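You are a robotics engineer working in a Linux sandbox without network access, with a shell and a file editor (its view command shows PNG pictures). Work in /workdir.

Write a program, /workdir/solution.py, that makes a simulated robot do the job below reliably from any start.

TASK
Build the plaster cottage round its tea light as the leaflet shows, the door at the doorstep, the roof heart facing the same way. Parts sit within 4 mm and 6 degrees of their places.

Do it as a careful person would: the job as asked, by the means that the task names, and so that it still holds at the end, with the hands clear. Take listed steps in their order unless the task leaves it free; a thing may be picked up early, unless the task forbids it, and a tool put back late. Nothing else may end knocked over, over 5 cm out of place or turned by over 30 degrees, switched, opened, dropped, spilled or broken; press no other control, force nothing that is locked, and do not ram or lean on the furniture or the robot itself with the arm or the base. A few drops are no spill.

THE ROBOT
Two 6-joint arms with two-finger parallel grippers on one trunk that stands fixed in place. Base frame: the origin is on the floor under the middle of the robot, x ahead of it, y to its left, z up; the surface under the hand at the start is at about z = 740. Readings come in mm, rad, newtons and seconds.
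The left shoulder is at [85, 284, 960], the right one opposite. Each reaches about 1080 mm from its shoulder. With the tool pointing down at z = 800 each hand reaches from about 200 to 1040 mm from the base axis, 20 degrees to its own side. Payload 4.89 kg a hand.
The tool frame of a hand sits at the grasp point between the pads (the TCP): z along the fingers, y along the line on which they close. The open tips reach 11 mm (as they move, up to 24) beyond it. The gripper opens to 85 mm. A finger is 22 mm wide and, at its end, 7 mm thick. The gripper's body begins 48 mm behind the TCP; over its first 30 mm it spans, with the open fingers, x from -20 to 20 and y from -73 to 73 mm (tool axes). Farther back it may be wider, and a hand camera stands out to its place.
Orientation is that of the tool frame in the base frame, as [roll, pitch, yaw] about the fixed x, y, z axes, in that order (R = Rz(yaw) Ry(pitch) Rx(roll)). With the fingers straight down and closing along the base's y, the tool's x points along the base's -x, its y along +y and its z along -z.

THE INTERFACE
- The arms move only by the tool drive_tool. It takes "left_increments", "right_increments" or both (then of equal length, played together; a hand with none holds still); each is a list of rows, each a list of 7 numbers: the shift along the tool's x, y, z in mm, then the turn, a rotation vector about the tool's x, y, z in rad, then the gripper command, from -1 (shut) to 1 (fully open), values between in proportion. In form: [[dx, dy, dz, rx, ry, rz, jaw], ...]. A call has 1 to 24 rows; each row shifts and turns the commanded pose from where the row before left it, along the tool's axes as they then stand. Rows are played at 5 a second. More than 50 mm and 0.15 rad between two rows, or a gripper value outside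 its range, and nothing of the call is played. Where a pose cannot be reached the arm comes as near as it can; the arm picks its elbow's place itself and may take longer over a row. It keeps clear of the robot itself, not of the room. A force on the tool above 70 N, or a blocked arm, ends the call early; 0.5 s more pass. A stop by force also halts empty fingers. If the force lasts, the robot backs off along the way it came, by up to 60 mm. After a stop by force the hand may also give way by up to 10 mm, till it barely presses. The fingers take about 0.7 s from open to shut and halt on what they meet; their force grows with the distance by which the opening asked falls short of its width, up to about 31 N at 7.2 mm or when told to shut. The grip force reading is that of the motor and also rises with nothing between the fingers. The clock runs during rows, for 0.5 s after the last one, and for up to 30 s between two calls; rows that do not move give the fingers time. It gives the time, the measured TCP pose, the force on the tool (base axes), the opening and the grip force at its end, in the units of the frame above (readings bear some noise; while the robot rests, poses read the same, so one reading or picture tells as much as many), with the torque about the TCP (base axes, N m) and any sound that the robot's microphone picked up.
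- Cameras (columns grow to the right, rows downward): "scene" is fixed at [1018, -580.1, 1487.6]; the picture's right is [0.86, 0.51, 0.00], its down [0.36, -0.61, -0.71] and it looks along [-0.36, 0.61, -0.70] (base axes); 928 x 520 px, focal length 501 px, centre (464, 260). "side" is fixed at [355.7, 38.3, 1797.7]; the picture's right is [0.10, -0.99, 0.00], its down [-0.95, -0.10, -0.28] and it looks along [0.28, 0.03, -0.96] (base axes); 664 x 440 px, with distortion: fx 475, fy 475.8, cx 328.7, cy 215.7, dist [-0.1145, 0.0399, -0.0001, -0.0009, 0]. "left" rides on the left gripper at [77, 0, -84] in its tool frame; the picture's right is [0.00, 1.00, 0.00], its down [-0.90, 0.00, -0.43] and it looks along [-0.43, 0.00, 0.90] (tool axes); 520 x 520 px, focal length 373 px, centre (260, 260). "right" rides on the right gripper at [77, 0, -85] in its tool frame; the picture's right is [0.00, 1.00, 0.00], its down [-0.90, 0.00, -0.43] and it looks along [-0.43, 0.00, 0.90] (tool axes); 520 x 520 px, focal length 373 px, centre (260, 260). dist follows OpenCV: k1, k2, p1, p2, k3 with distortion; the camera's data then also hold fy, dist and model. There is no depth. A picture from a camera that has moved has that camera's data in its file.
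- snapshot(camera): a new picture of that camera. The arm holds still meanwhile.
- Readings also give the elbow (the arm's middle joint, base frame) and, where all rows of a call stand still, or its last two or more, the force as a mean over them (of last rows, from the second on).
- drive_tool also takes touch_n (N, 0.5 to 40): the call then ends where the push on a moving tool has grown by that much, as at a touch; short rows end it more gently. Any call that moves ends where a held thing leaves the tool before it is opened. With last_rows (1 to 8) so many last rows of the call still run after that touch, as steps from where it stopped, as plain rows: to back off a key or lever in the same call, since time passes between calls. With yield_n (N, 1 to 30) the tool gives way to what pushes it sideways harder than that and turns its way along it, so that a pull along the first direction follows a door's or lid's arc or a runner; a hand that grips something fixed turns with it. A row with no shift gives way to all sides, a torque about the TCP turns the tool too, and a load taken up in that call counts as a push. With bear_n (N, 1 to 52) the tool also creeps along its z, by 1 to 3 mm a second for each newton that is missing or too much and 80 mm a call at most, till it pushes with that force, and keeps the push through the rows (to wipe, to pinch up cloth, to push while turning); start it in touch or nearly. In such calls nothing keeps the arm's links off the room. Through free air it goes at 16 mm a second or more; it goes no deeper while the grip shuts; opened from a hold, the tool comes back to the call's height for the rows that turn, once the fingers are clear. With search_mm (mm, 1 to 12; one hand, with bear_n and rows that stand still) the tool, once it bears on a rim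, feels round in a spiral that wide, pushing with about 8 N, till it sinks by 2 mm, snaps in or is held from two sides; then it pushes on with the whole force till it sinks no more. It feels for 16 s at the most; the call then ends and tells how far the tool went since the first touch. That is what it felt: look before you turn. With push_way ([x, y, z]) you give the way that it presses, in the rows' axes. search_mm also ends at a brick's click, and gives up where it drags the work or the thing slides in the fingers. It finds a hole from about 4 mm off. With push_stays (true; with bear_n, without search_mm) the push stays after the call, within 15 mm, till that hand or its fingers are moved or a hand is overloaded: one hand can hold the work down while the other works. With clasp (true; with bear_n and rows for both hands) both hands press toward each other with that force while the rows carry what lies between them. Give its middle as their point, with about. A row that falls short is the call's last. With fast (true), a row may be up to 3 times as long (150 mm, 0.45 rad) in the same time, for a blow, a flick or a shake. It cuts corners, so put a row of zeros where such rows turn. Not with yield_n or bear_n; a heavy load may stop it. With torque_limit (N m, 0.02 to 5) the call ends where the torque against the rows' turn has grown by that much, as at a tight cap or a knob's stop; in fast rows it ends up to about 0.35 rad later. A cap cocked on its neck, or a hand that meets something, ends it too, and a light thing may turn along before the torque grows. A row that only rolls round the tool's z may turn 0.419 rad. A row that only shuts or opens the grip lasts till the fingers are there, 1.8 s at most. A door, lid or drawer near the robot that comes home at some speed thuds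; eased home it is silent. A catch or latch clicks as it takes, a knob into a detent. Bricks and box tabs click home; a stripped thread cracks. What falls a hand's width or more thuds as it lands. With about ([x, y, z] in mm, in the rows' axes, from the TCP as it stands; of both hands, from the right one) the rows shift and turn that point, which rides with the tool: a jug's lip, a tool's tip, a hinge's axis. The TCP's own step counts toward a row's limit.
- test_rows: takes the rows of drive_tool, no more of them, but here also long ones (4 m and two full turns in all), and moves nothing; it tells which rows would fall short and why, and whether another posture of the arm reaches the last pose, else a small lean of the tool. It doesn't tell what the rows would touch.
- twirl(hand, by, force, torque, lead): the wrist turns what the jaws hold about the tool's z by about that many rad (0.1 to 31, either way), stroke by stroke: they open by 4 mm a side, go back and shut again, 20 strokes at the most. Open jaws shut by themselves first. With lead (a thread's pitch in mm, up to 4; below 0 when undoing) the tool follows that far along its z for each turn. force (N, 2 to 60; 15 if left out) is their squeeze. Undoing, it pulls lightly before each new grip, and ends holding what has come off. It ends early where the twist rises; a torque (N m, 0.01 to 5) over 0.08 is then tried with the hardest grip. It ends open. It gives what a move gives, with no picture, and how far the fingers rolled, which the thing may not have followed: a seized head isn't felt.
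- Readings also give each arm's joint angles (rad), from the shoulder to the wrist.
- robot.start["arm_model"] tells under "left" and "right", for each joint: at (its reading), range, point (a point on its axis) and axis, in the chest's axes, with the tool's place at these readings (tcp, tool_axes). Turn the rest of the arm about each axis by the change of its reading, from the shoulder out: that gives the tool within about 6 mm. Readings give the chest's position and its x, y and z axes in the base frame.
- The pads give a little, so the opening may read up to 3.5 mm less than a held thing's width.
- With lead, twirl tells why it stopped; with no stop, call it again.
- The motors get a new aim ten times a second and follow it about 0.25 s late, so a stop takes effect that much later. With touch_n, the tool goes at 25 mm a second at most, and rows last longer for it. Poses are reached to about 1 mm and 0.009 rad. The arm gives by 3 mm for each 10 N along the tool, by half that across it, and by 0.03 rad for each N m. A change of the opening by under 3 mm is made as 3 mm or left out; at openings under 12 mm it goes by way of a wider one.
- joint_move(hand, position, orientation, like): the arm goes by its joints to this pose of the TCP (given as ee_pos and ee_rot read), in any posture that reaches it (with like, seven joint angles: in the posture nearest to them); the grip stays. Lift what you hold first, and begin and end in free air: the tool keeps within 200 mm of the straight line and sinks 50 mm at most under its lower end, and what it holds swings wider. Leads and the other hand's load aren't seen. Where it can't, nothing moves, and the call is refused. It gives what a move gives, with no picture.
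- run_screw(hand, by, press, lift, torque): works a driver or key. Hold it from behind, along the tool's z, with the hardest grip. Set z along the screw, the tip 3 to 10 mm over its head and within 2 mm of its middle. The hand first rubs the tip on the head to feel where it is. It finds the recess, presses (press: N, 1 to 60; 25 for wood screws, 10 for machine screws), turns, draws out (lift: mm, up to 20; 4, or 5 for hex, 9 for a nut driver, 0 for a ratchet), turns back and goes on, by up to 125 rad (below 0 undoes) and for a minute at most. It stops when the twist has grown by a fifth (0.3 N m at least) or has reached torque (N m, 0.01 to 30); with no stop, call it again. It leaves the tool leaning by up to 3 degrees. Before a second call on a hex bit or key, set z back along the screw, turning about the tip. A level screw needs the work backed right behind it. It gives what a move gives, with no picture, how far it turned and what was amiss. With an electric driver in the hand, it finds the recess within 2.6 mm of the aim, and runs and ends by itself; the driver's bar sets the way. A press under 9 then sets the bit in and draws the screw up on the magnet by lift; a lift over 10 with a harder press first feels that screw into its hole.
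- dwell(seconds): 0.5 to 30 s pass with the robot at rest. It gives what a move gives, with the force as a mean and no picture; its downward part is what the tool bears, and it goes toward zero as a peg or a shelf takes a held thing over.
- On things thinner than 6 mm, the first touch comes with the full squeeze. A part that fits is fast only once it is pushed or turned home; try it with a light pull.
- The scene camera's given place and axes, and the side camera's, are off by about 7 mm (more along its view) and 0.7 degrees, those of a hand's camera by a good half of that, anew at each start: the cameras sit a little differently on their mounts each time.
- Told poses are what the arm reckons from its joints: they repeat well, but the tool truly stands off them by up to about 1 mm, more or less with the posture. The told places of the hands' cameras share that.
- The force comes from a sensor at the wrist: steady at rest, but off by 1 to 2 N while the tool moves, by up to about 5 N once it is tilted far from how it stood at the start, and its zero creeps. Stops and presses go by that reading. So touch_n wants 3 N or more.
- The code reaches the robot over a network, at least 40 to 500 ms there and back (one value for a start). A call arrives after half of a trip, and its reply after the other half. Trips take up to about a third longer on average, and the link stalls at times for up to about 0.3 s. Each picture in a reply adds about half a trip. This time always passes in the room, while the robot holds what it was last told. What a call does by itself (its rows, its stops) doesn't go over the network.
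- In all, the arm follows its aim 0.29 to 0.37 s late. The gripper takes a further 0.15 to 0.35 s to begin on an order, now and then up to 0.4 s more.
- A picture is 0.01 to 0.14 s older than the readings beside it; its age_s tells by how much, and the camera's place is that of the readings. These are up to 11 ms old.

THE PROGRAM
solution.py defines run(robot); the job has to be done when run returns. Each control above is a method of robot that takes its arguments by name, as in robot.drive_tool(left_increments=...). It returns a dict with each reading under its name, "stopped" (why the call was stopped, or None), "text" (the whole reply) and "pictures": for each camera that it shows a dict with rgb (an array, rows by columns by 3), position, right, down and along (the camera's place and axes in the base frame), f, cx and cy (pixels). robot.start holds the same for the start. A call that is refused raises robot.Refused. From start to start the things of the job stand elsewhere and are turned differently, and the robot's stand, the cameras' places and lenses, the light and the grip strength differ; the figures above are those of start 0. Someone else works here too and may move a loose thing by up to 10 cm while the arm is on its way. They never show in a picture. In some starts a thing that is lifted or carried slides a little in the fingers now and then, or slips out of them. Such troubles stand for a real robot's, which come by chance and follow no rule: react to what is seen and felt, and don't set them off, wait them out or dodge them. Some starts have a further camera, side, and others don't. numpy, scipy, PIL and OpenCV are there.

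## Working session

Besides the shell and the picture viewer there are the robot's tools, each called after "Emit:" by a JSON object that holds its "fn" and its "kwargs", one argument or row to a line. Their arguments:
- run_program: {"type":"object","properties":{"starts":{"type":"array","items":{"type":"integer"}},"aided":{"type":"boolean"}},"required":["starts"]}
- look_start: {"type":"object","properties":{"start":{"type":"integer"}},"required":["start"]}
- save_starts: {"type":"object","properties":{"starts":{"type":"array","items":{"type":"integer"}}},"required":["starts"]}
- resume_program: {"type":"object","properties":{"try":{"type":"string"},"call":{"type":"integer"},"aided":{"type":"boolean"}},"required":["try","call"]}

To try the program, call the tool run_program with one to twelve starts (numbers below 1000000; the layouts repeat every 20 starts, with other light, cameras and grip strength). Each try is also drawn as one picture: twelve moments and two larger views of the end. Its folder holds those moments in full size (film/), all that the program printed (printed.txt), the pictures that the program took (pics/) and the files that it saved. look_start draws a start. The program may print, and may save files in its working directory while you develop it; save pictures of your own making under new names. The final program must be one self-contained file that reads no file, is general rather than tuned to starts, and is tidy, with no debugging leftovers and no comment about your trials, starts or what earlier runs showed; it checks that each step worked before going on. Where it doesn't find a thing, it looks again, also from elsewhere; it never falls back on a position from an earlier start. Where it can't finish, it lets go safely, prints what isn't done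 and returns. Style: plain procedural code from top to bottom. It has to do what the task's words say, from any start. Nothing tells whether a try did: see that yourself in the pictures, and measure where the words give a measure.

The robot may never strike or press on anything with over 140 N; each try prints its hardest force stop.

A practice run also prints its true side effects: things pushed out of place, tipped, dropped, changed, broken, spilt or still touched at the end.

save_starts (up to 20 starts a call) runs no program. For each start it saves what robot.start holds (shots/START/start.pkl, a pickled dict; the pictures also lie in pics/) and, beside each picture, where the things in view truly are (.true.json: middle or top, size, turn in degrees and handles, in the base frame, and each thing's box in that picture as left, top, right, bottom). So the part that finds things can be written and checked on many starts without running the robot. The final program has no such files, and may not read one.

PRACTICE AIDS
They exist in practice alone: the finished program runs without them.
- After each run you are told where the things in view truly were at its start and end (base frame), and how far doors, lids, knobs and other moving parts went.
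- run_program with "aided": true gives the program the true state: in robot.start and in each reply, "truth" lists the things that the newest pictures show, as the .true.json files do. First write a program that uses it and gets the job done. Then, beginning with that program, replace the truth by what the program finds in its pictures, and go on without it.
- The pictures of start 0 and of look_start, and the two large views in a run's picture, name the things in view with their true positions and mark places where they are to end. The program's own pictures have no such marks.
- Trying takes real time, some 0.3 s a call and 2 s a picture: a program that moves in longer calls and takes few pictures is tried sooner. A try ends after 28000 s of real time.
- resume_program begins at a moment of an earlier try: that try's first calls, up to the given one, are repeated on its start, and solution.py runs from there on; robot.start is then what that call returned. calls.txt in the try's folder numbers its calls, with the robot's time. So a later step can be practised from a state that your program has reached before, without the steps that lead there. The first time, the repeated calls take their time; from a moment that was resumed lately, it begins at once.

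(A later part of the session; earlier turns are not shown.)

```bash
cd /workdir; cat src/1_geometry.py src/2_vision.py
```

```text
"""Builds the plaster cottage round its tea light.

Every thing on the table is known by its shape. The hand cameras find the things by fitting
the edges of those shapes to their pictures. Each part is looked at before it is gripped,
measured again in the fingers above its place, eased home by feel and checked afterwards.
Lengths are in mm, angles in degrees, poses are 4 x 4 matrices.
"""
import functools
import itertools

import cv2
import numpy as np
from scipy import ndimage
from scipy.optimize import least_squares
from scipy.spatial import ConvexHull
from scipy.spatial.transform import Rotation

HANDS = ("left", "right")
TABLE = 740.0


# ---------------------------------------------------------------- poses

def shift(x=0.0, y=0.0, z=0.0):
    pose = np.eye(4)
    pose[:3, 3] = x, y, z
    return pose


def turn(axis, degrees):
    i, j = {"x": (1, 2), "y": (2, 0), "z": (0, 1)}[axis]
    c, s = np.cos(np.radians(degrees)), np.sin(np.radians(degrees))
    pose = np.eye(4)
    pose[i, i], pose[i, j], pose[j, i], pose[j, j] = c, -s, s, c
    return pose


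def twist(six):
    """The pose of a shift and a rotation vector."""
    pose = shift(*six[:3])
    pose[:3, :3] = Rotation.from_rotvec(six[3:6], degrees=True).as_matrix()
    return pose


def untwist(pose):
    return np.r_[pose[:3, 3], Rotation.from_matrix(pose[:3, :3]).as_rotvec(degrees=True)]


def inverse(pose):
    result = np.eye(4)
    result[:3, :3] = pose[:3, :3].T
    result[:3, 3] = -pose[:3, 3] @ pose[:3, :3]
    return result


def apply(pose, points):
    return np.asarray(points, float) @ pose[:3, :3].T + pose[:3, 3]


def apart(a, b):
    """The distance and the angle between two poses."""
    cosine = (np.sum(a[:3, :3] * b[:3, :3]) - 1) / 2
    return np.linalg.norm(a[:3, 3] - b[:3, 3]), np.degrees(np.arccos(np.clip(cosine, -1, 1)))


def unit(vectors):
    return vectors / (np.linalg.norm(vectors, axis=-1, keepdims=True) + 1e-12)


DOWN = turn("y", 180)


# ---------------------------------------------------------------- shapes

def box(x0, x1, y0, y1, z0, z1):
    return np.array(list(itertools.product((x0, x1), (y0, y1), (z0, z1))), float)


def ring(radius, z=0.0, x=0.0, y=0.0, count=24):
    angles = np.arange(count) * 2 * np.pi / count
    return np.c_[x + radius * np.cos(angles), y + radius * np.sin(angles), np.full(count, z)]


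def lathe(*profile, count=24):
    return np.vstack([ring(radius, z, count=count) for radius, z in profile])


def upright(outline, half):
    """An outline in the x-z plane, extruded to both sides."""
    return np.array([(x, y, z) for x, z in outline for y in (-half, half)], float)


def mirrored(outline):
    return [(-x, z) for x, z in outline[::-1]]


def rounded(half_x, half_y, radius, z0, z1, steps=4):
    arc = np.linspace(0, np.pi / 2, steps + 1)
    corner = np.c_[half_x - radius * (1 - np.cos(arc)), half_y - radius * (1 - np.sin(arc))]
    return np.array([(sx * x, sy * y, z) for x, y in corner for sx in (-1, 1) for sy in (-1, 1) for z in (z0, z1)])


def openings(outline, half):
    """The rims of an opening through a wall, on both of its faces."""
    return [(np.array([(x, side * half, z) for x, z in outline], float), (0, side, 0)) for side in (-1, 1)]


def make_shape(solids, rims=(), spacing=2.5):
    """A union of convex solids, with points along its edges and along the rims of its openings."""
    planes, edges = [], []
    for number, corners in enumerate(solids):
        hull = ConvexHull(corners)
        faces, face_of = np.unique(hull.equations.round(5), axis=0, return_inverse=True)
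        face_of = face_of.ravel()
        planes.append(faces)
        for i, k in itertools.product(range(len(face_of)), range(3)):
            j = hull.neighbors[i, k]
            if j > i and face_of[i] != face_of[j]:
                a, b = corners[np.delete(hull.simplices[i], k)]
                edges.append((a, b, faces[face_of[i], :3], faces[face_of[j], :3], number))
    for loop, normal in rims:
        edges += [(a, b, normal, normal, -1) for a, b in zip(loop, np.roll(loop, 1, 0))]
    rows = []
    for a, b, first, second, number in edges:
        count = max(1, int(round(np.linalg.norm(b - a) / spacing)))
        rows += [np.r_[a + (b - a) * (k + 0.5) / count, unit(b - a), first, second, number] for k in range(count)]
    rows = np.array(rows)
    corners = np.vstack(solids)
    low, high = corners.min(0), corners.max(0)
    shape = {"planes": np.vstack(planes), "starts": np.cumsum([0] + [len(p) for p in planes[:-1]]),
             "corners": corners, "middle": (low + high) / 2, "radius": np.linalg.norm(high - low) / 2}
    buried = solid_gaps(shape, rows[:, :3]) < 0.05
    buried &= (rows[:, 12:] != np.arange(len(solids))) & (rows[:, 12:] >= 0)
    rows = rows[~buried.any(1)]
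    shape.update(points=rows[:, :3], tangents=rows[:, 3:6], first=rows[:, 6:9], second=rows[:, 9:12],
                 sharp=(rows[:, 12] < 0) | (np.sum(rows[:, 6:9] * rows[:, 9:12], 1) < 0.75),
                 probes=np.vstack([rows[:, :3], corners]))
    return shape


def joined(pieces):
    """One shape for fitting, made of a list of (shape, pose)."""
    counts = np.cumsum([0] + [len(shape["planes"]) for shape, _ in pieces])
    whole = {"planes": np.vstack([shape["planes"] @ inverse(pose) for shape, pose in pieces]),
             "starts": np.concatenate([shape["starts"] + count for (shape, _), count in zip(pieces, counts)]),
             "points": np.vstack([apply(pose, shape["points"]) for shape, pose in pieces]),
             "sharp": np.concatenate([shape["sharp"] for shape, _ in pieces])}
    for name in ("tangents", "first", "second"):
        whole[name] = np.vstack([shape[name] @ pose[:3, :3].T for shape, pose in pieces])
    whole["middle"] = whole["points"].mean(0)
    return whole


def solid_gaps(shape, points):
    """How far each point lies outside each solid of the shape (negative inside)."""
    heights = points @ shape["planes"][:, :3].T + shape["planes"][:, 3]
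    return np.maximum.reduceat(heights, shape["starts"], axis=1)


def hides(shape, eye, points, grow):
    """For each point, whether the shape, grown by a margin, stands between it and the eye."""
    a = shape["planes"][:, :3] @ eye + shape["planes"][:, 3] - grow
    b = points @ shape["planes"][:, :3].T + shape["planes"][:, 3] - grow
    crossing = a / (a - b + 1e-12)
    enter = np.where(a > 0, np.where(b > 0, 2.0, crossing), 0.0)
    leave = np.where((a <= 0) & (b > 0), crossing, 1.0)
    return (np.maximum.reduceat(enter, shape["starts"], axis=1)
            < np.minimum.reduceat(leave, shape["starts"], axis=1)).any(1)


def gap(shape, pose, others, limit=25.0):
    """The smallest distance, up to a limit, from a shape to a list of (shape, pose)."""
    middle = apply(pose, shape["middle"])
    for other, other_pose in others:
        if np.linalg.norm(apply(other_pose, other["middle"]) - middle) > shape["radius"] + other["radius"] + limit:
            continue
        relative = inverse(other_pose) @ pose
        for points, target in ((apply(relative, shape["probes"]), other),
                               (apply(inverse(relative), other["probes"]), shape)):
            near = np.all((points > target["corners"].min(0) - limit) & (points < target["corners"].max(0) + limit), 1)
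            if near.any():
                limit = min(limit, solid_gaps(target, points[near]).min())
    return limit


def gable(rims):
    core = [(45, 0), (45, 65.6), (7, 92.1)]
    lug = [(45, 50), (52.2, 55.3), (58.8, 64.6), (52, 69), (48.1, 63.4)]
    wing = [(45, 50), (48.1, 63.4), (45, 65.6)]
    solids = [upright(part, 5) for part in (core + mirrored(core), lug, mirrored(lug), wing, mirrored(wing))]
    return make_shape(solids + [box(-7, 7, -5, 5, 92.1, RIDGE), DOWEL], rims)


def base_shape():
    plate = rounded(72, 78, 20, 0, 20, 5)
    front = np.vstack([plate[plate[:, 1] < 0], box(-72, 72, -58, -50.8, 0, 20)])
    solids = [front, front * (1, -1, 1), box(45.8, 72, -50.8, 50.8, 0, 20), box(-72, -45.8, -50.8, 50.8, 0, 20),
              box(-45.8, 45.8, -50.8, 50.8, 0, FLOOR), box(-34.2, 34.2, -39.2, 39.2, FLOOR, 20),
              box(-18.8, 18.8, -72, -54, 20, 24.6)]
    return make_shape(solids, [(ring(20, 20, count=36), (0, 0, 1))], 3.5)


FLOOR, RIDGE = 12.0, 99.1
DOWEL = lathe((3, RIDGE), (3, 122.5), (2, 124.5), count=12)
ARCH = [(12 * np.cos(a), 39 + 12 * np.sin(a)) for a in np.linspace(0, np.pi, 9)]
HALF_WINDOW = [(0, 28), (8, 33), (16, 42), (20, 51), (18, 58), (13, 61.5), (7, 61), (0, 56)]
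HALF_HEART = [(0, 17.3), (7.2, 21.6), (14.3, 29.9), (17.4, 36.4), (17.9, 40.8), (16.4, 44.9), (13.6, 47.4),
              (10.3, 47.9), (6.2, 46.4), (0, 42.9)]
PANES = [[(x, z), (x + 12, z), (x + 12, z + 12), (x, z + 12)] for x in (-14.5, 2.5) for z in (22.5, 39.5)]
SHAPES = {
    "base": base_shape(),
    "light": make_shape([lathe((19, 0), (19, 19.6), count=32),
                         lathe((3.1, 19.6), (4.6, 26), (3.1, 32), (0.5, 37.8), count=10)]),
    "door wall": gable(openings([(-12, 12), (12, 12)] + ARCH, 5) + openings(ring(7, count=12)[:, :2] + (0, 71), 5)),
    "heart wall": gable(openings(HALF_WINDOW + mirrored(HALF_WINDOW)[1:-1], 5)),
    "side wall": make_shape([box(-39, 39, -5, 5, 0, 64)], [rim for pane in PANES for rim in openings(pane, 5)]),
    "slab": make_shape([box(-14, 14, -38.5, 38.5, 0, 5), box(-23.85, 23.85, -61.8, 61.8, 5, 11.5),
                        upright([(-16.6, 11.5), (7.1, 28.3), (18.7, 11.5)], 10.9)]),
    "beam": make_shape([rounded(14, 62.1, 5, 0, 13, 3)],
                       [(ring(4.2, z, 0, y, 12), (0, 0, z - 1)) for y in (-45, 45) for z in (0, 13)]),
    "heart": make_shape([lathe((11.5, 0), (11.5, 2.8), (8.2, 14), (5.2, 19)),
                         upright(HALF_HEART, 5.9), upright(mirrored(HALF_HEART), 5.9)], spacing=2),
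    "chimney": make_shape([lathe((11, 0), (9.7, 27)), lathe((12, 27), (12, 32.1))], [(ring(7, 32.1), (0, 0, 1))], 2),
    "rack": make_shape([box(-130, 130, -55, 55, 0, 8)] + [box(-130, 130, y, y + 6, 8, 18) for y in (-47, -29, 23, 41)],
                       spacing=6),
    "mould": make_shape([box(-59, 59, -28, 28, 0, 19)], spacing=4),
    "leaflet": make_shape([upright([(-96.5, 0), (-96.5, 3.5), (47, 265), (96.5, 0)], 210.5)], spacing=6),
    "table": make_shape([box(0, 2000, -2000, 2000, -100, 0)], spacing=4000),
}


def fingertip(width):
    """How far the fingertips reach beyond the TCP at an opening."""
    return np.sqrt(57.15 ** 2 - (width / 2 - 5) ** 2) - 32.4


@functools.lru_cache(maxsize=None)
def gripper(width, camera=True):
    """The hand in its tool frame, with or without its camera."""
    half, tip = width / 2, fingertip(width)
    finger = [box(-11, 11, half, half + 7, tip - 37.5, tip), box(-7.5, 7.5, half + 7, half + 13, tip - 37.5, tip - 6),
              np.vstack([box(-18, 18, half, half + 14, tip - 42, tip - 37.5), box(-20, 20, 6, 21, -86, -70)]),
              np.vstack([box(-14, 14, half + 12, half + 31, tip - 52, tip - 42),
                         box(-14, 14, 40, 64 + width * 0.11, -78, -55)])]
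    body = [np.vstack([box(-15, 15, -22, 22, -60, -48), box(-15, 15, -43, 43, -100, -78)]),
            lathe((38, -100), (40, -240), count=12), box(-56, -30, -18, 18, -122, -82)]
    if camera:
        body.append(np.vstack([box(36, 38, -8, 8, -126, -114), box(66, 101, -15, 15, -116, -82)]))
    return make_shape(finger + [part * (1, -1, 1) for part in finger] + body, spacing=6)


# ---------------------------------------------------------------- fitting shapes to pictures

MOUNT = {hand: np.eye(4) for hand in HANDS}


def camera_pose(view):
    return view["camera"] @ MOUNT[view["hand"]]


def project(view, points):
    """Pixels of points that are given in the camera's frame."""
    return points[..., :2] / np.maximum(points[..., 2:], 1.0) * view["f"] + view["centre"]


def visible_edges(shape, seat, view, others):
    """Indices and weights of the edge points that the view shows of a shape standing at seat."""
    camera = camera_pose(view)
    eye = apply(inverse(seat), camera[:3, 3])
    towards = eye - shape["points"]
    first, second = np.sum(shape["first"] * towards, 1) > 0, np.sum(shape["second"] * towards, 1) > 0
    points = apply(inverse(camera) @ seat, shape["points"])
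    pixels = project(view, points)
    inside = (points[:, 2] > 30) & np.all((pixels > 4) & (pixels < np.array(view["image"].shape[1::-1]) - 5), 1)
    index = np.nonzero(inside & ((first != second) | (shape["sharp"] & first)))[0]
    blockers = [(shape, seat, -0.15), (gripper(round(view["width"]), False), view["tool"], 1.0)]
    blockers += [(other, pose, 0.6) for other, pose in others]
    for other, pose, grow in blockers:
        if len(index):
            local = apply(inverse(pose) @ seat, shape["points"][index])
            index = index[~hides(other, apply(inverse(pose), camera[:3, 3]), local, grow)]
    return index, np.where(first != second, 1.0, 0.5)[index]


def edge_peaks(view, pixels, normals, span):
    """The strongest picture edges across each pixel: their offsets along the normal and their strengths."""
    offsets = np.arange(-span - 1, span + 1.1, 0.5)
    profile = 0
    for sideways in (-1.2, 0, 1.2):
        line = (pixels + sideways * normals[:, ::-1] * (1, -1))[:, None] + offsets[:, None] * normals[:, None]
        profile = profile + cv2.remap(view["image"], line.astype(np.float32), None, cv2.INTER_LINEAR,
                                      borderMode=cv2.BORDER_REPLICATE)
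    slope = np.linalg.norm(ndimage.gaussian_filter1d(profile / 3, 1.2, axis=1, order=1), axis=2) * 2 / np.sqrt(3)
    before, here, after = slope[:, :-2], slope[:, 1:-1], slope[:, 2:]
    strength = np.where((here > before) & (here >= after) & (here > 2), here / (here + 8), 0)
    where = offsets[1:-1] + np.clip(0.25 * (after - before) / (2 * here - before - after + 1e-6), -0.25, 0.25)
    best = np.argsort(-strength, axis=1)[:, :3 + span // 4]
    return np.take_along_axis(where, best, 1), np.take_along_axis(strength, best, 1)


def edge_motion(shape, index, view, seat, frame):
    """Pixels and normals of edge points, and how they move with the part's six freedoms."""
    to_camera = inverse(camera_pose(view))
    points = apply(to_camera @ seat, shape["points"][index])
    tangents = shape["tangents"][index] @ (to_camera @ seat)[:3, :3].T
    slant = points[:, :2] / points[:, 2:]
    normals = unit((tangents[:, :2] - slant * tangents[:, 2:])[:, ::-1] * (1, -1))
    pull = np.c_[normals, -np.sum(normals * slant, 1)] * view["f"] / points[:, 2:]
    axes, pivot = (to_camera @ frame)[:3, :3], (to_camera @ frame)[:3, 3]
    return project(view, points), normals, np.c_[pull @ axes, np.radians(np.cross(points - pivot, pull)) @ axes]


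def settle(motion, where, strength, weights, step, prior, widths):
    """Pulls the edge points onto the picture edges near them; gives the step and each point's agreement."""
    for width in widths:
        share = strength * np.exp(-0.5 * ((where - (motion @ step)[:, None]) / width) ** 2)
        total = share.sum(1) + 1e-9
        pull = 0.4 * weights * total / (total + 0.15)
        step = np.linalg.solve(motion.T @ (motion * pull[:, None]) + np.eye(len(step)),
                               motion.T @ (pull * (share * where).sum(1) / total) - prior)
    return step, np.max(strength * np.exp(-0.5 * (where - (motion @ step)[:, None]) ** 2), axis=1)


def search(motion, where, strength, weights, span):
    """Tries steps at random over the allowed range; gives the one that puts most points on edges."""
    some = np.linspace(0, len(motion) - 1, min(len(motion), 350)).astype(int)
    motion, where, strength, weights = motion[some], where[some], strength[some], weights[some]
    width = max(1.2, span / 12)
    offsets = np.arange(-span - 1, span + 2)
    table = np.max(strength[:, None] * np.exp(-0.5 * ((offsets[:, None] - where[:, None]) / width) ** 2), axis=2)
    steps = np.random.default_rng(0).uniform(-2, 2, (2500, motion.shape[1]))
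    steps[:500] *= np.linspace(0, 0.5, 500)[:, None]
    columns = np.clip(np.rint(steps @ motion.T).astype(int) + span + 1, 0, len(offsets) - 1)
    scores = table[np.arange(len(motion)), columns] @ weights
    tried = [settle(motion, where, strength, weights, step, 0, (width, width, 1.2, 0.8))
             for step in steps[np.argsort(-scores)[:8]]]
    return max(tried, key=lambda t: t[1] @ weights - 0.25 * t[0] @ t[0])[0]


def fit(shape, pose, sigma, views, others=(), frame=None, wide=True):
    """Fits a shape to the edges in the views; gives its pose and the share of its edges that were seen.

    sigma tells how far the pose may be off along and about the axes of frame (by default,
    level axes at the shape's middle).
    """
    sigma = np.array(sigma, float)
    free = sigma > 0
    frame = shift(*apply(pose, shape["middle"])) if frame is None else frame
    local, change, support = inverse(frame) @ pose, np.zeros(6), 0.0
    for passage in range(3 if wide else 2):
        seen, moved = [], frame @ twist(change)
        for view in views:
            index, weights = visible_edges(shape, moved @ local, view, others)
            if len(index):
                seen.append((view, weights, *edge_motion(shape, index, view, moved @ local, moved)))
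        if sum(len(s[1]) for s in seen) < 12:
            return pose, 0.0
        weights = np.concatenate([s[1] for s in seen])
        motion = np.vstack([s[4] for s in seen])[:, free] * sigma[free]
        searching = wide and passage == 0
        span = int(np.clip(2.5 * np.percentile(np.linalg.norm(motion, axis=1), 90), 4, 48)) if searching else 4
        where, strength = map(np.vstack, zip(*[edge_peaks(s[0], s[2], s[3], span) for s in seen]))
        step = search(motion, where, strength, weights, span) if searching else np.zeros(free.sum())
        step, agreement = settle(motion, where, strength, weights, step, change[free] / sigma[free],
                                 (1.5, 1.2, 1.0, 0.7, 0.7))
        change[free] += step * sigma[free]
        support = np.clip(agreement / 0.3 - 0.5, 0, 1) @ weights / weights.sum()
    return frame @ twist(change) @ local, support
```

```bash
cd /workdir; cat src/3_arm.py
```

```text
# ---------------------------------------------------------------- the arms

STATE = {"robot": None, "reading": None, "clutter": None}
JAW, PIVOT, LENS, HELD = {}, {}, {}, {}
THINGS = []
PARKED = {"left": shift(360, 400, 1100) @ DOWN, "right": shift(360, -400, 1100) @ DOWN}
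CELL, GRID_CORNER, GRID_SIZE = 3.0, np.array([300.0, -660.0]), (300, 460)
LAYERS = np.r_[np.arange(3, 64, 6), 80, 100, 130, 160, 200, 240, 280]


def other_hand(hand):
    return HANDS[1 - HANDS.index(hand)]


def reading(hand, name):
    return np.array(STATE["reading"][f"{hand}_{name}"], float)


def tool_pose(hand):
    pose = shift(*reading(hand, "ee_pos"))
    pose[:3, :3] = Rotation.from_euler("xyz", reading(hand, "ee_rot")).as_matrix()
    return pose


def told_camera(picture):
    pose = shift(*picture["position"])
    pose[:3, :3] = Rotation.from_matrix(np.c_[picture["right"], picture["down"], picture["along"]]).as_matrix()
    return pose


def take_view(hand):
    picture = STATE["robot"].snapshot(camera=hand)["pictures"][hand]
    camera = told_camera(picture)
    return {"hand": hand, "image": np.asarray(picture["rgb"], np.float32), "camera": camera, "f": picture["f"],
            "centre": np.array([picture["cx"], picture["cy"]]) - 0.5, "tool": camera @ inverse(LENS[hand]),
            "width": float(np.clip(reading(hand, "gripper_width"), 0, 85))}


def posture(hand, pose):
    """How far the arm is stretched at a tool pose, its heading, its wrist's roll and points on its links."""
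    side, pointing = (1 if hand == "left" else -1), pose[:3, 2]
    wrist = pose[:3, 3] - 242 * pointing
    x, y, _ = wrist - PIVOT[hand]
    heading = np.arctan2(y, x) + side * np.arcsin(134 / max(np.hypot(x, y), 150))
    across = np.array([-np.sin(heading), np.cos(heading), 0])
    link = unit(np.cross(pointing, across))
    roll = np.arctan2(np.cross(link, pose[:3, 0]) @ pointing, -link @ pose[:3, 0])
    end = wrist - 100 * link + side * 134 * across - PIVOT[hand]
    stretch = np.linalg.norm(end)
    along = min(425, (stretch ** 2 + 425 ** 2 - 392 ** 2) / (2 * stretch))
    elbow = (along * end + np.sqrt(425 ** 2 - along ** 2) * np.cross(end, across)) / stretch
    joints = np.vstack([wrist - 20 * pointing, wrist - 100 * link, wrist - 100 * link + side * 60 * across,
                        PIVOT[hand] + np.linspace(end, elbow, 6)])
    return stretch, np.degrees(heading), np.degrees(roll), joints


def strain(hand, pose):
    """Zero for an easy pose, growing towards the arm's limits, infinite beyond them."""
    stretch, _, roll, _ = posture(hand, pose)
    if not 230 < stretch < 810 or abs(roll) > 163 or pose[2, 2] > -0.3:
        return np.inf
    return max(0, stretch - 750) / 20 + max(0, abs(roll) - 125) / 20


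def known(kind):
    return next((thing for thing in THINGS if thing["kind"] == kind), None)


def solids(*left_out):
    """Shape and pose of each known thing that is not in a hand."""
    left_out += tuple(hold["thing"] for hold in HELD.values())
    return [(SHAPES[thing["kind"]], thing["pose"]) for thing in THINGS if not any(thing is t for t in left_out)]


def clutter_gap(points):
    """The level distance from points to whatever else stands on or around the table."""
    if STATE["clutter"] is None:
        return np.inf
    i, j = np.clip(np.rint((points[:, :2] - GRID_CORNER) / CELL).astype(int), 0, np.array(GRID_SIZE) - 1).T
    layer = np.clip(np.searchsorted(LAYERS, points[:, 2] - TABLE - 15), 0, len(LAYERS) - 1)
    return STATE["clutter"][layer, i, j].min()


def room(hand, pose, width, others, load=None, limit=25.0):
    """The clearance, up to a limit, of the arm, the hand and its load (shape, pose in the hand)."""
    others = others + [(SHAPES["table"], shift(z=TABLE))]
    joints = posture(hand, pose)[3]
    limit = min([limit, clutter_gap(joints) - 50]
                + [solid_gaps(shape, apply(inverse(seat), joints)).min() - 55 for shape, seat in others])
    others = others + [(gripper(85), PARKED[other_hand(hand)])]
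    for shape, seat in [(gripper(round(width)), np.eye(4))] + ([load] if load else []):
        limit = gap(shape, pose @ seat, others, min(limit, clutter_gap(apply(pose @ seat, shape["probes"]))))
    return limit


def between(hand, start, goal, step):
    """Poses from start to goal, at most a step apart, that keep the wrist within its range."""
    ends = []
    for pose in (start, goal):
        _, heading, roll, _ = posture(hand, pose)
        *_, z, w = Rotation.from_matrix((pose @ DOWN)[:3, :3]).as_quat()
        yaw = heading + roll + (np.degrees(2 * np.arctan2(z, w)) - heading - roll + 180) % 360 - 180
        ends.append(np.r_[pose[:3, 3], yaw, untwist(turn("z", -yaw) @ pose @ DOWN)[3:5]])
    change = ends[1] - ends[0]
    count = np.ceil(max(np.linalg.norm(change[:3]) / step, np.linalg.norm(change[3:]) / min(8.0, step / 3), 1))
    return [shift(*v[:3]) @ turn("z", v[3]) @ twist([0, 0, 0, v[4], v[5], 0]) @ DOWN
            for v in np.linspace(*ends, int(count) + 1)[1:]]


def drive(hand, poses, **options):
    """Plays the way from where the tool is along the poses; tells whether all of it was played."""
    rows = []
    for before, after in zip([tool_pose(hand)] + poses, poses):
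        row = untwist(inverse(before) @ after)
        rows.append([float(v) for v in (*row[:3], *np.radians(row[3:]), JAW[hand] / 42.5 - 1)])
    for first in range(0, len(rows), 24):
        STATE["reading"] = STATE["robot"].drive_tool(**{hand + "_increments": rows[first:first + 24]}, **options)
        if STATE["reading"]["stopped"]:
            note("stopped", hand, STATE["reading"]["stopped"], tool_pose(hand)[:3, 3], reading(hand, "force"))  #DEV
            return False
    return True


def set_jaw(hand, width):
    JAW[hand] = float(np.clip(width, 0, 85))
    drive(hand, [tool_pose(hand)] * 3)


def move(hand, goal, step, **options):
    """A straight move that ends at rest."""
    return drive(hand, between(hand, tool_pose(hand), goal, step) + [goal], **options)


def load_of(hand):
    return (SHAPES[HELD[hand]["thing"]["kind"]], HELD[hand]["pose"]) if hand in HELD else None


def lifted_way(hand, corners, clearance, margin):
    """The way along the corners, raised just as far as it must be to stay clear; None if that fails."""
    way = corners[:1] + [pose for a, b in zip(corners, corners[1:]) for pose in between(hand, a, b, 22)]
    lifts = []
    for pose in way:
        lifts.append(next((lift for lift in range(0, 320, 15) if clearance(shift(z=lift) @ pose) >= margin), None))
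        if lifts[-1] is None:
            return None
    lifts = ndimage.maximum_filter1d(lifts, 3)
    lifts = np.max(lifts - 18 * np.abs(np.subtract.outer(range(len(way)), range(len(way)))), axis=1)
    way = [shift(z=lift) @ pose for lift, pose in zip(lifts, way)]
    if any(strain(hand, pose) == np.inf for pose in way[1:]) or any(
            clearance(pose) < margin - 4 for pose, lift in zip(way, lifts) if lift):
        return None
    return between(hand, corners[0], way[0], 20) + way + between(hand, way[-1], corners[-1], 15)


def route(hand, start, goal):
    """A clear way between two poses in free air, or None."""
    others, load = solids(), load_of(hand)
    width = HELD[hand]["grasp"]["width"] if load else JAW[hand]
    clearance = functools.partial(room, hand, width=width, others=others, load=load)
    margin = max(2, min(22, clearance(start), clearance(goal)) - 1)
    halfway = between(hand, start, goal, 10)
    halfway = halfway[len(halfway) // 2]
    ways = ([], [shift(x=-120) @ halfway], [shift(x=-120, z=20) @ start], [shift(x=-120, z=20) @ goal],
            [shift(x=-200, z=60) @ start, shift(x=-200, z=60) @ goal])
    for via in ways:
        way = lifted_way(hand, [start] + via + [goal], clearance, margin)
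        if way:
            return way
    return None


def travel(hand, goal):
    """Takes the hand to a pose in free air, with the other hand out of the way; tells whether it arrived."""
    idle = other_hand(hand)
    for mover, target in ((idle, PARKED[idle]), (hand, goal)):
        for _ in range(2):
            if max(apart(tool_pose(mover), target)) > 3:
                way = route(mover, tool_pose(mover), target)
                if way is None or not drive(mover, way + [target]):
                    note("no way" if way is None else "way stopped", mover, target[:3, 3])  #DEV
                    return False
    return max(apart(tool_pose(hand), goal)) < 4


def wake(robot):
    STATE.update(robot=robot, reading=robot.start, clutter=None)
    THINGS.clear()
    HELD.clear()
    for hand in HANDS:
        JAW[hand], MOUNT[hand] = 85.0, np.eye(4)
        PIVOT[hand] = np.add(robot.start["chest position"], robot.start["arm_model"][hand]["point"][0])
        LENS[hand] = inverse(tool_pose(hand)) @ told_camera(robot.start["pictures"][hand])
```

```bash
cd /workdir; cat src/4_find.py src/5_survey.py src/6_plan.py
```

```text
# ---------------------------------------------------------------- finding things

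def bare_table(view):
    """One where the view shows the table's teal top, else zero."""
    logs = np.log(cv2.GaussianBlur(view["image"], (0, 0), 0.8) + 6)
    tint, brightness = logs[..., 1:] - logs[..., :1], logs.mean(2)
    teal = (tint.min(2) > 0.2) & (brightness > 3.9)
    if teal.sum() < 500:
        return np.zeros(teal.shape, np.float32)
    typical = np.median(tint[teal], axis=0)
    along, across = (tint @ way / (typical @ typical) for way in (typical, typical[::-1] * (1, -1)))
    bare = (along > 0.55) & (along < 1.3) & (np.abs(across) < 0.14) & (brightness > np.median(brightness[teal]) - 1)
    bare = cv2.morphologyEx(bare.astype(np.float32), cv2.MORPH_OPEN, np.ones((5, 5)))
    return cv2.morphologyEx(bare, cv2.MORPH_CLOSE, np.ones((5, 5)))


def carve(views):
    """A grid over the table: one where something may be, falling to zero where views see the table through it."""
    sights = np.zeros((len(LAYERS), *GRID_SIZE), np.float32)
    for view in views:
        camera, bare = camera_pose(view), bare_table(view)
        lens = np.c_[np.eye(3)[:, :2] * view["f"], np.r_[view["centre"], 1]] @ inverse(camera)[:3]
        for layer in np.nonzero(TABLE + LAYERS < camera[2, 3] - 30)[0]:
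            cells = np.c_[(0, CELL, 0, 0), (CELL, 0, 0, 0), (*GRID_CORNER, TABLE + LAYERS[layer], 1)]
            sights[layer] += cv2.warpPerspective(bare, lens @ cells, GRID_SIZE[::-1],
                                                 flags=cv2.WARP_INVERSE_MAP | cv2.INTER_LINEAR)
    return np.exp(-sights ** 2)


SLOTS = [shift(x, y, 8) for x in (-66, 66) for y in (-35, 35)]
TURNS = {"base": 360, "leaflet": 360, "slab": 360, "light": 1, "chimney": 1}


def footprint(kind, pose):
    """The outline on the table of a thing's lowest part."""
    corners = apply(pose, SHAPES[kind]["corners"])
    low = corners[corners[:, 2] < corners[:, 2].min() + 13.5, :2]
    return low[ConvexHull(low).vertices]


def stamp(outline, size):
    """A polygon, given in cells, as a grid of zeros and ones."""
    grid = np.zeros(size, np.uint8)
    return cv2.fillConvexPoly(grid, np.rint(outline[:, ::-1] * 16).astype(np.int32), 1, cv2.LINE_8, 4)


def covered(things, margin):
    """The cells that lie within a margin of these things' footprints."""
    cells = np.zeros(GRID_SIZE, np.uint8)
    for thing in things:
        cells |= stamp((footprint(thing["kind"], thing["pose"]) - GRID_CORNER) / CELL, GRID_SIZE)
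    return cv2.distanceTransform(1 - cells, cv2.DIST_L2, 5) <= margin / CELL


def footprint_matches(kind, rest, floor, count):
    """Poses at which a thing's footprint matches the map of the table best."""
    reach = np.linalg.norm(footprint(kind, rest), axis=1).max()
    half = int(reach / CELL) + 5
    yaws = np.arange(0, TURNS.get(kind, 180), np.clip(300 // reach, 3, 10))
    scores = []
    for yaw in yaws:
        inside = stamp(footprint(kind, turn("z", yaw) @ rest) / CELL + half, (2 * half + 1,) * 2)
        around = cv2.dilate(inside, cv2.getStructuringElement(cv2.MORPH_ELLIPSE, (7, 7))) - inside
        scores.append(cv2.filter2D(floor, -1, inside / inside.sum() - around / around.sum(),
                                   borderType=cv2.BORDER_REPLICATE))
    scores, poses = np.array(scores), []
    best = scores.max(0)
    for _ in range(count):
        i, j = np.unravel_index(best.argmax(), best.shape)
        if best[i, j] < 0.3:
            break
        here = scores[:, i, j] - best[i, j]
        while here.max() > -0.25:
            yaw = yaws[here.argmax()]
            poses.append(shift(*GRID_CORNER + CELL * np.array([i, j]), TABLE) @ turn("z", yaw) @ rest)
            here[np.abs((yaws - yaw + 180) % 360 - 180) < 20] = -1
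        cv2.circle(best, (int(j), int(i)), half // 2 + 2, 0, -1)
    return poses


def adopt(guesses, wanted, views, sigma, least=0.55):
    """Fits the guesses, each a kind and a pose, and adds the best of the wanted kinds to the known things."""
    others, wanted = solids(), list(wanted)
    fits = [(kind, *fit(SHAPES[kind], pose, sigma, views, others)) for kind, pose in guesses]
    taken = []
    for kind, pose, support in sorted(fits, key=lambda f: -f[2]):
        middle = apply(pose, SHAPES[kind]["middle"])
        clash = any(solid_gaps(shape, apply(inverse(seat), [middle])).min() < 1 for shape, seat in taken)
        if kind in wanted and support > least and not clash and gap(SHAPES[kind], pose, taken) > -2.5:
            wanted.remove(kind)
            taken.append((SHAPES[kind], pose))
            THINGS.append({"kind": kind, "pose": pose, "support": support})
    return wanted


def find_on_table(wanted, floor, views, least=0.55):
    """Looks for the wanted kinds where the table is not yet accounted for; gives those that it missed."""
    floor = np.where(covered(THINGS, 3), 0, floor).astype(np.float32)
    guesses = [(kind, pose) for kind in sorted(set(wanted))
               for pose in footprint_matches(kind, np.eye(4), floor, wanted.count(kind) + 2)]
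    return adopt(guesses, wanted, views, (3.5, 3.5, 0, 0, 0, 4), least)


def find_in_rack(wanted, views):
    """Looks for the wanted walls in the rack's slots; gives those that it missed."""
    slots = [known("rack")["pose"] @ slot for slot in SLOTS] if known("rack") else []
    return adopt([(kind, slot) for kind in sorted(set(wanted)) for slot in slots], wanted, views, (3, 3, 0, 0, 0, 2))


def map_clutter(full):
    """Notes, layer by layer, how far each cell is from whatever the known things do not account for."""
    free = full[0] < 0.6
    beyond_edge = np.maximum.accumulate(free, axis=0) | ~free.any(0)
    unknown = ndimage.binary_opening(~free & beyond_edge & ~covered(THINGS, 15), np.ones((5, 5)))
    columns = np.logical_and.accumulate((full >= 0.6) & unknown, axis=0)
    STATE["clutter"] = np.minimum(
        [cv2.distanceTransform(np.uint8(~layer), cv2.DIST_L2, 5) for layer in columns], 200) * CELL


def calibrate(hand, views):
    """Works out how the camera sits on this hand from its views of the cottage base."""
    base, shape, sightings = known("base"), SHAPES["base"], []
    for view in views:
        if view["hand"] == hand and len(visible_edges(shape, base["pose"], view, solids(base))[0]) > 150:
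            pose, support = fit(shape, base["pose"], (5, 5, 3, 0.6, 0.6, 1.5), [view], solids(base))
            pose, support = fit(shape, pose, (3, 3, 3, 2, 2, 2), [view], solids(base), wide=False)
            points = shape["points"][visible_edges(shape, pose, view, solids(base))[0][::8]]
            if support > 0.65:
                sightings.append((view, points, project(view, apply(inverse(camera_pose(view)) @ pose, points))))

    def misfit(values):
        seat = base["pose"] @ shift(*values[6:8]) @ turn("z", values[8])
        errors = [(project(view, apply(inverse(view["camera"] @ twist(values)) @ seat, points)) - pixels).ravel()
                  for view, points, pixels in sightings]
        return np.concatenate(errors + [values / (4, 4, 4, 0.4, 0.4, 0.4, 20, 20, 5)])

    result = least_squares(misfit, np.zeros(9), loss="soft_l1")
    note("calibrate", hand, len(sightings), result.x, np.std(result.fun))  #DEV
    MOUNT[hand] = twist(result.x)
    base["pose"] = base["pose"] @ shift(*result.x[6:8]) @ turn("z", result.x[8])
    return len(sightings)


# ---------------------------------------------------------------- looking round

SURVEY = {"right": [(470, -330, 0, 0), (620, -250, 140, 0), (760, -320, 0, 10), (760, -60, 0, 10),
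                    (740, -40, -100, 0), (500, -40, -70, 0)],
          "left": [(470, 120, 30, 0), (740, 120, -30, 10), (700, 180, 100, 0), (760, 360, -10, 10),
                   (640, 300, -140, 0), (450, 330, -10, 0)]}
WALLS = ("door wall", "heart wall", "side wall")


def overview(variant):
    """Views of the whole table from high up; each variant looks from other places."""
    views = []
    for hand, stations in SURVEY.items():
        for x, y, yaw, pitch in stations:
            aside = np.array([np.sin(2.0 * variant), np.sin(3.7 * variant)])
            station = shift(x + 25 * aside[0], y + 40 * aside[1], TABLE + 360) @ turn("z", yaw * (1 - aside[0] ** 2 / 3))
            if travel(hand, station @ turn("y", -pitch) @ DOWN):
                views.append(take_view(hand))
    return views


def views_of(hand, point, count, distance):
    """Views of a point from up to count sides."""
    stations = []
    for yaw in range(0, 360, 30):
        for lean in (0, 15, 30):
            pose = shift(*point) @ turn("y", -lean) @ turn("z", yaw) @ DOWN @ shift(z=-distance)
            if strain(hand, pose) < 2 and room(hand, pose, JAW[hand], solids(), load_of(hand)) > 15:
                stations.append((posture(hand, pose)[2], yaw, pose))
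                break
    stations.sort(key=lambda station: station[0])
    chosen = np.unique(np.linspace(0, len(stations) - 1, min(count, len(stations))).round().astype(int))
    return [take_view(hand) for k in chosen if travel(hand, stations[k][2])]


def calibrate_cameras(views):
    """Finds the base roughly, then each camera's mount from far and near views of it."""
    full = carve(views)
    THINGS.clear()
    find_on_table(["leaflet"] * 2, full[0], views, 0.3)
    if find_on_table(["base"], full[0], views, 0.3):
        return False
    map_clutter(full)
    for hand in HANDS:
        calibrate(hand, views)
        if calibrate(hand, views + views_of(hand, apply(known("base")["pose"], (0, 0, 20)), 4, 140)) < 3:
            return False
    return True


def take_stock(views):
    """Finds everything anew; what is built stays with the base, what is held stays in the hand."""
    full, before = carve(views), known("base")
    kept = [thing for thing in THINGS if thing.get("step")] + [hold["thing"] for hold in HELD.values()]
    wanted = [step["kind"] for step in STEPS]
    for thing in kept:
        wanted.remove(thing["kind"])
    earlier = list(THINGS)
    THINGS.clear()
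    find_on_table(["leaflet"] * 2, full[0], views, 0.4)
    find_on_table(["base", "rack"], full[0], views, 0.35)
    if not known("base"):
        THINGS[:] = earlier
        return False
    for thing in kept:
        thing["pose"] = known("base")["pose"] @ inverse(before["pose"]) @ thing["pose"]
    THINGS.extend(kept)
    missing = find_in_rack([kind for kind in wanted if kind in WALLS], views)
    missing = find_on_table(missing + [kind for kind in wanted if kind not in WALLS] + ["mould"] * 2, full[0], views)
    map_clutter(full)
    note("stock", [(t["kind"], *np.round(t["pose"][:2, 3]).tolist(), round(float(t["support"]), 2)) for t in THINGS], "missing", missing)  #DEV
    return True


# ---------------------------------------------------------------- planning a grip

SLAB_SEAT = shift(48.1, 0, FLOOR + 63.4) @ turn("y", 35) @ shift(-24.4, 0, -5)
# Each step: the part, its seat on the base, the walls that it has to fit, and the heights
# above the seat at which it enters something.
STEPS = [
    {"name": "tea light", "kind": "light", "seat": shift(z=FLOOR), "fits": (), "entries": (8,)},
    {"name": "door wall", "kind": "door wall", "seat": shift(0, -45.1, FLOOR), "fits": (), "entries": (8,)},
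    {"name": "heart wall", "kind": "heart wall", "seat": shift(0, 45.1, FLOOR), "fits": (), "entries": (8,)},
    *({"name": f"{name} side wall", "kind": "side wall", "seat": turn("z", yaw) @ shift(40, 0, FLOOR) @ turn("z", 90),
       "fits": WALLS[:2], "entries": (73, 8)} for name, yaw in (("first", 0), ("second", 180))),
    *({"name": f"{name} roof slab", "kind": "slab", "seat": turn("z", yaw) @ SLAB_SEAT,
       "fits": WALLS[:2], "entries": (9,)} for name, yaw in (("first", 0), ("second", 180))),
    {"name": "ridge beam", "kind": "beam", "seat": shift(z=FLOOR + RIDGE), "fits": WALLS[:2], "entries": (25.4,)},
    {"name": "roof heart", "kind": "heart", "seat": shift(0, -45.1, FLOOR + RIDGE + 13),
     "fits": WALLS[:1], "entries": (12.4,)},
    {"name": "chimney", "kind": "chimney", "seat": shift(0, 45.1, FLOOR + RIDGE + 13),
     "fits": WALLS[1:2], "entries": (12.4,)},
]
# Each grip: its middle, the turn of its closing line from the part's y, its width, how far
# the fingertips may pass the middle, and how much it is disliked.
GRIPS = {
    "light": [((0, 0, 15), 0, 38, 5.5, 0)],
    "door wall": [((0, 0, 76), 0, 10, 14, 0)],
    "heart wall": [((0, 0, 76), 0, 10, 14, 0)],
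    "side wall": [((0, 0, 54), 0, 10, 12, 0)],
    "slab": [((5, 0, 19), 0, 21.8, 6, 0)],
    "beam": [((0, 0, 8), 90, 28, 6, 0)],
    "heart": [((0, 0, 35), 0, 11.8, 10, 0), ((0, 0, 40), 90, 35.8, 10, 3)],
    "chimney": [((0, 0, 29), 0, 23.5, 10, 0)],
}
OPENING, RELEASE, LOOK = 16, 9, 70


def seat_of(step):
    """Where a step's part belongs, given how the walls that it has to fit have come to stand."""
    base = known("base")["pose"]
    offsets = [(inverse(base) @ thing["pose"] - thing["step"]["seat"])[:2, 3]
               for thing in THINGS if thing.get("step") and thing["kind"] in step["fits"]]
    x, y = np.mean(offsets, axis=0) if offsets else (0, 0)
    return base @ shift(0 if step["kind"] == "side wall" else x, y) @ step["seat"]


def likenesses(kind):
    """The turns that leave a part looking the same."""
    return [turn("z", yaw) for yaw in range(0, 360, max(15, TURNS.get(kind, 180)))]


def effort(hand, pose):
    """How awkward a tool pose is for an arm; infinite where it cannot work at and above it."""
    lean = np.degrees(np.arccos(np.clip(-pose[2, 2], -1, 1)))
    if lean > 52 or abs(pose[2, 1]) > 0.3:
        return np.inf
    across = max(0, -pose[1, 3] if hand == "left" else pose[1, 3])
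    return (max(strain(hand, pose), strain(hand, shift(z=LOOK) @ pose)) + (lean / 25) ** 2 + across / 200
            + abs(posture(hand, pose)[2]) / 300)


def best_end(hand, choices, grasp, width, others, shape):
    """The cost and the part's pose of the easiest of the choices at which the hand has room."""
    best = (np.inf, None)
    for cost, pose in choices:
        if cost >= best[0]:
            break
        tool = pose @ grasp
        if room(hand, tool, width, others + [(shape, pose)], limit=2) > 1.1:
            space = min(room(hand, shift(z=9) @ tool, width, others, limit=8),
                        room(hand, shift(z=LOOK) @ tool, 85, others, limit=12) - 4)
            if space > 0 and cost + (8 - space) / 2 < best[0]:
                best = (cost + (8 - space) / 2, pose)
    return best


def plan_grip(thing, start, goal):
    """The easiest hand and grip to take a part from one pose to another, or None."""
    kind, others, options, best = thing["kind"], solids(thing), [], {"cost": np.inf}
    for hand, grip, lean, flip in itertools.product(HANDS, GRIPS[kind], range(-180, 180, 9), (0, 180)):
        middle, yaw, width, depth, dislike = grip
        grasp = (shift(*middle) @ turn("z", yaw) @ turn("y", lean) @ DOWN @ turn("z", flip)
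                 @ shift(z=depth - fingertip(width)))
        ends = [sorted(((effort(hand, pose @ same @ grasp), pose @ same) for same in likenesses(kind)),
                       key=lambda choice: choice[0]) for pose in (start, goal)]
        options.append((dislike + ends[0][0][0] + ends[1][0][0], dislike, hand, grasp, width, ends))
    for least, dislike, hand, deepest, width, ends in sorted(options, key=lambda option: option[0]):
        for back in (0, 1.5, 3, 4.5, 6.5, 8.5):
            if least + back / 4 >= best["cost"]:
                break
            grasp = deepest @ shift(z=-back)
            taking, source = best_end(hand, ends[0], grasp, width + OPENING, others, SHAPES[kind])
            if taking < np.inf:
                leaving, target = best_end(hand, ends[1], grasp, width + RELEASE, others, SHAPES[kind])
                if dislike + back / 4 + taking + leaving < best["cost"]:
                    best = {"cost": dislike + back / 4 + taking + leaving, "hand": hand, "pose": grasp,
                            "width": width, "source": source, "likeness": inverse(goal) @ target}
    return best if best["cost"] < np.inf else None
```

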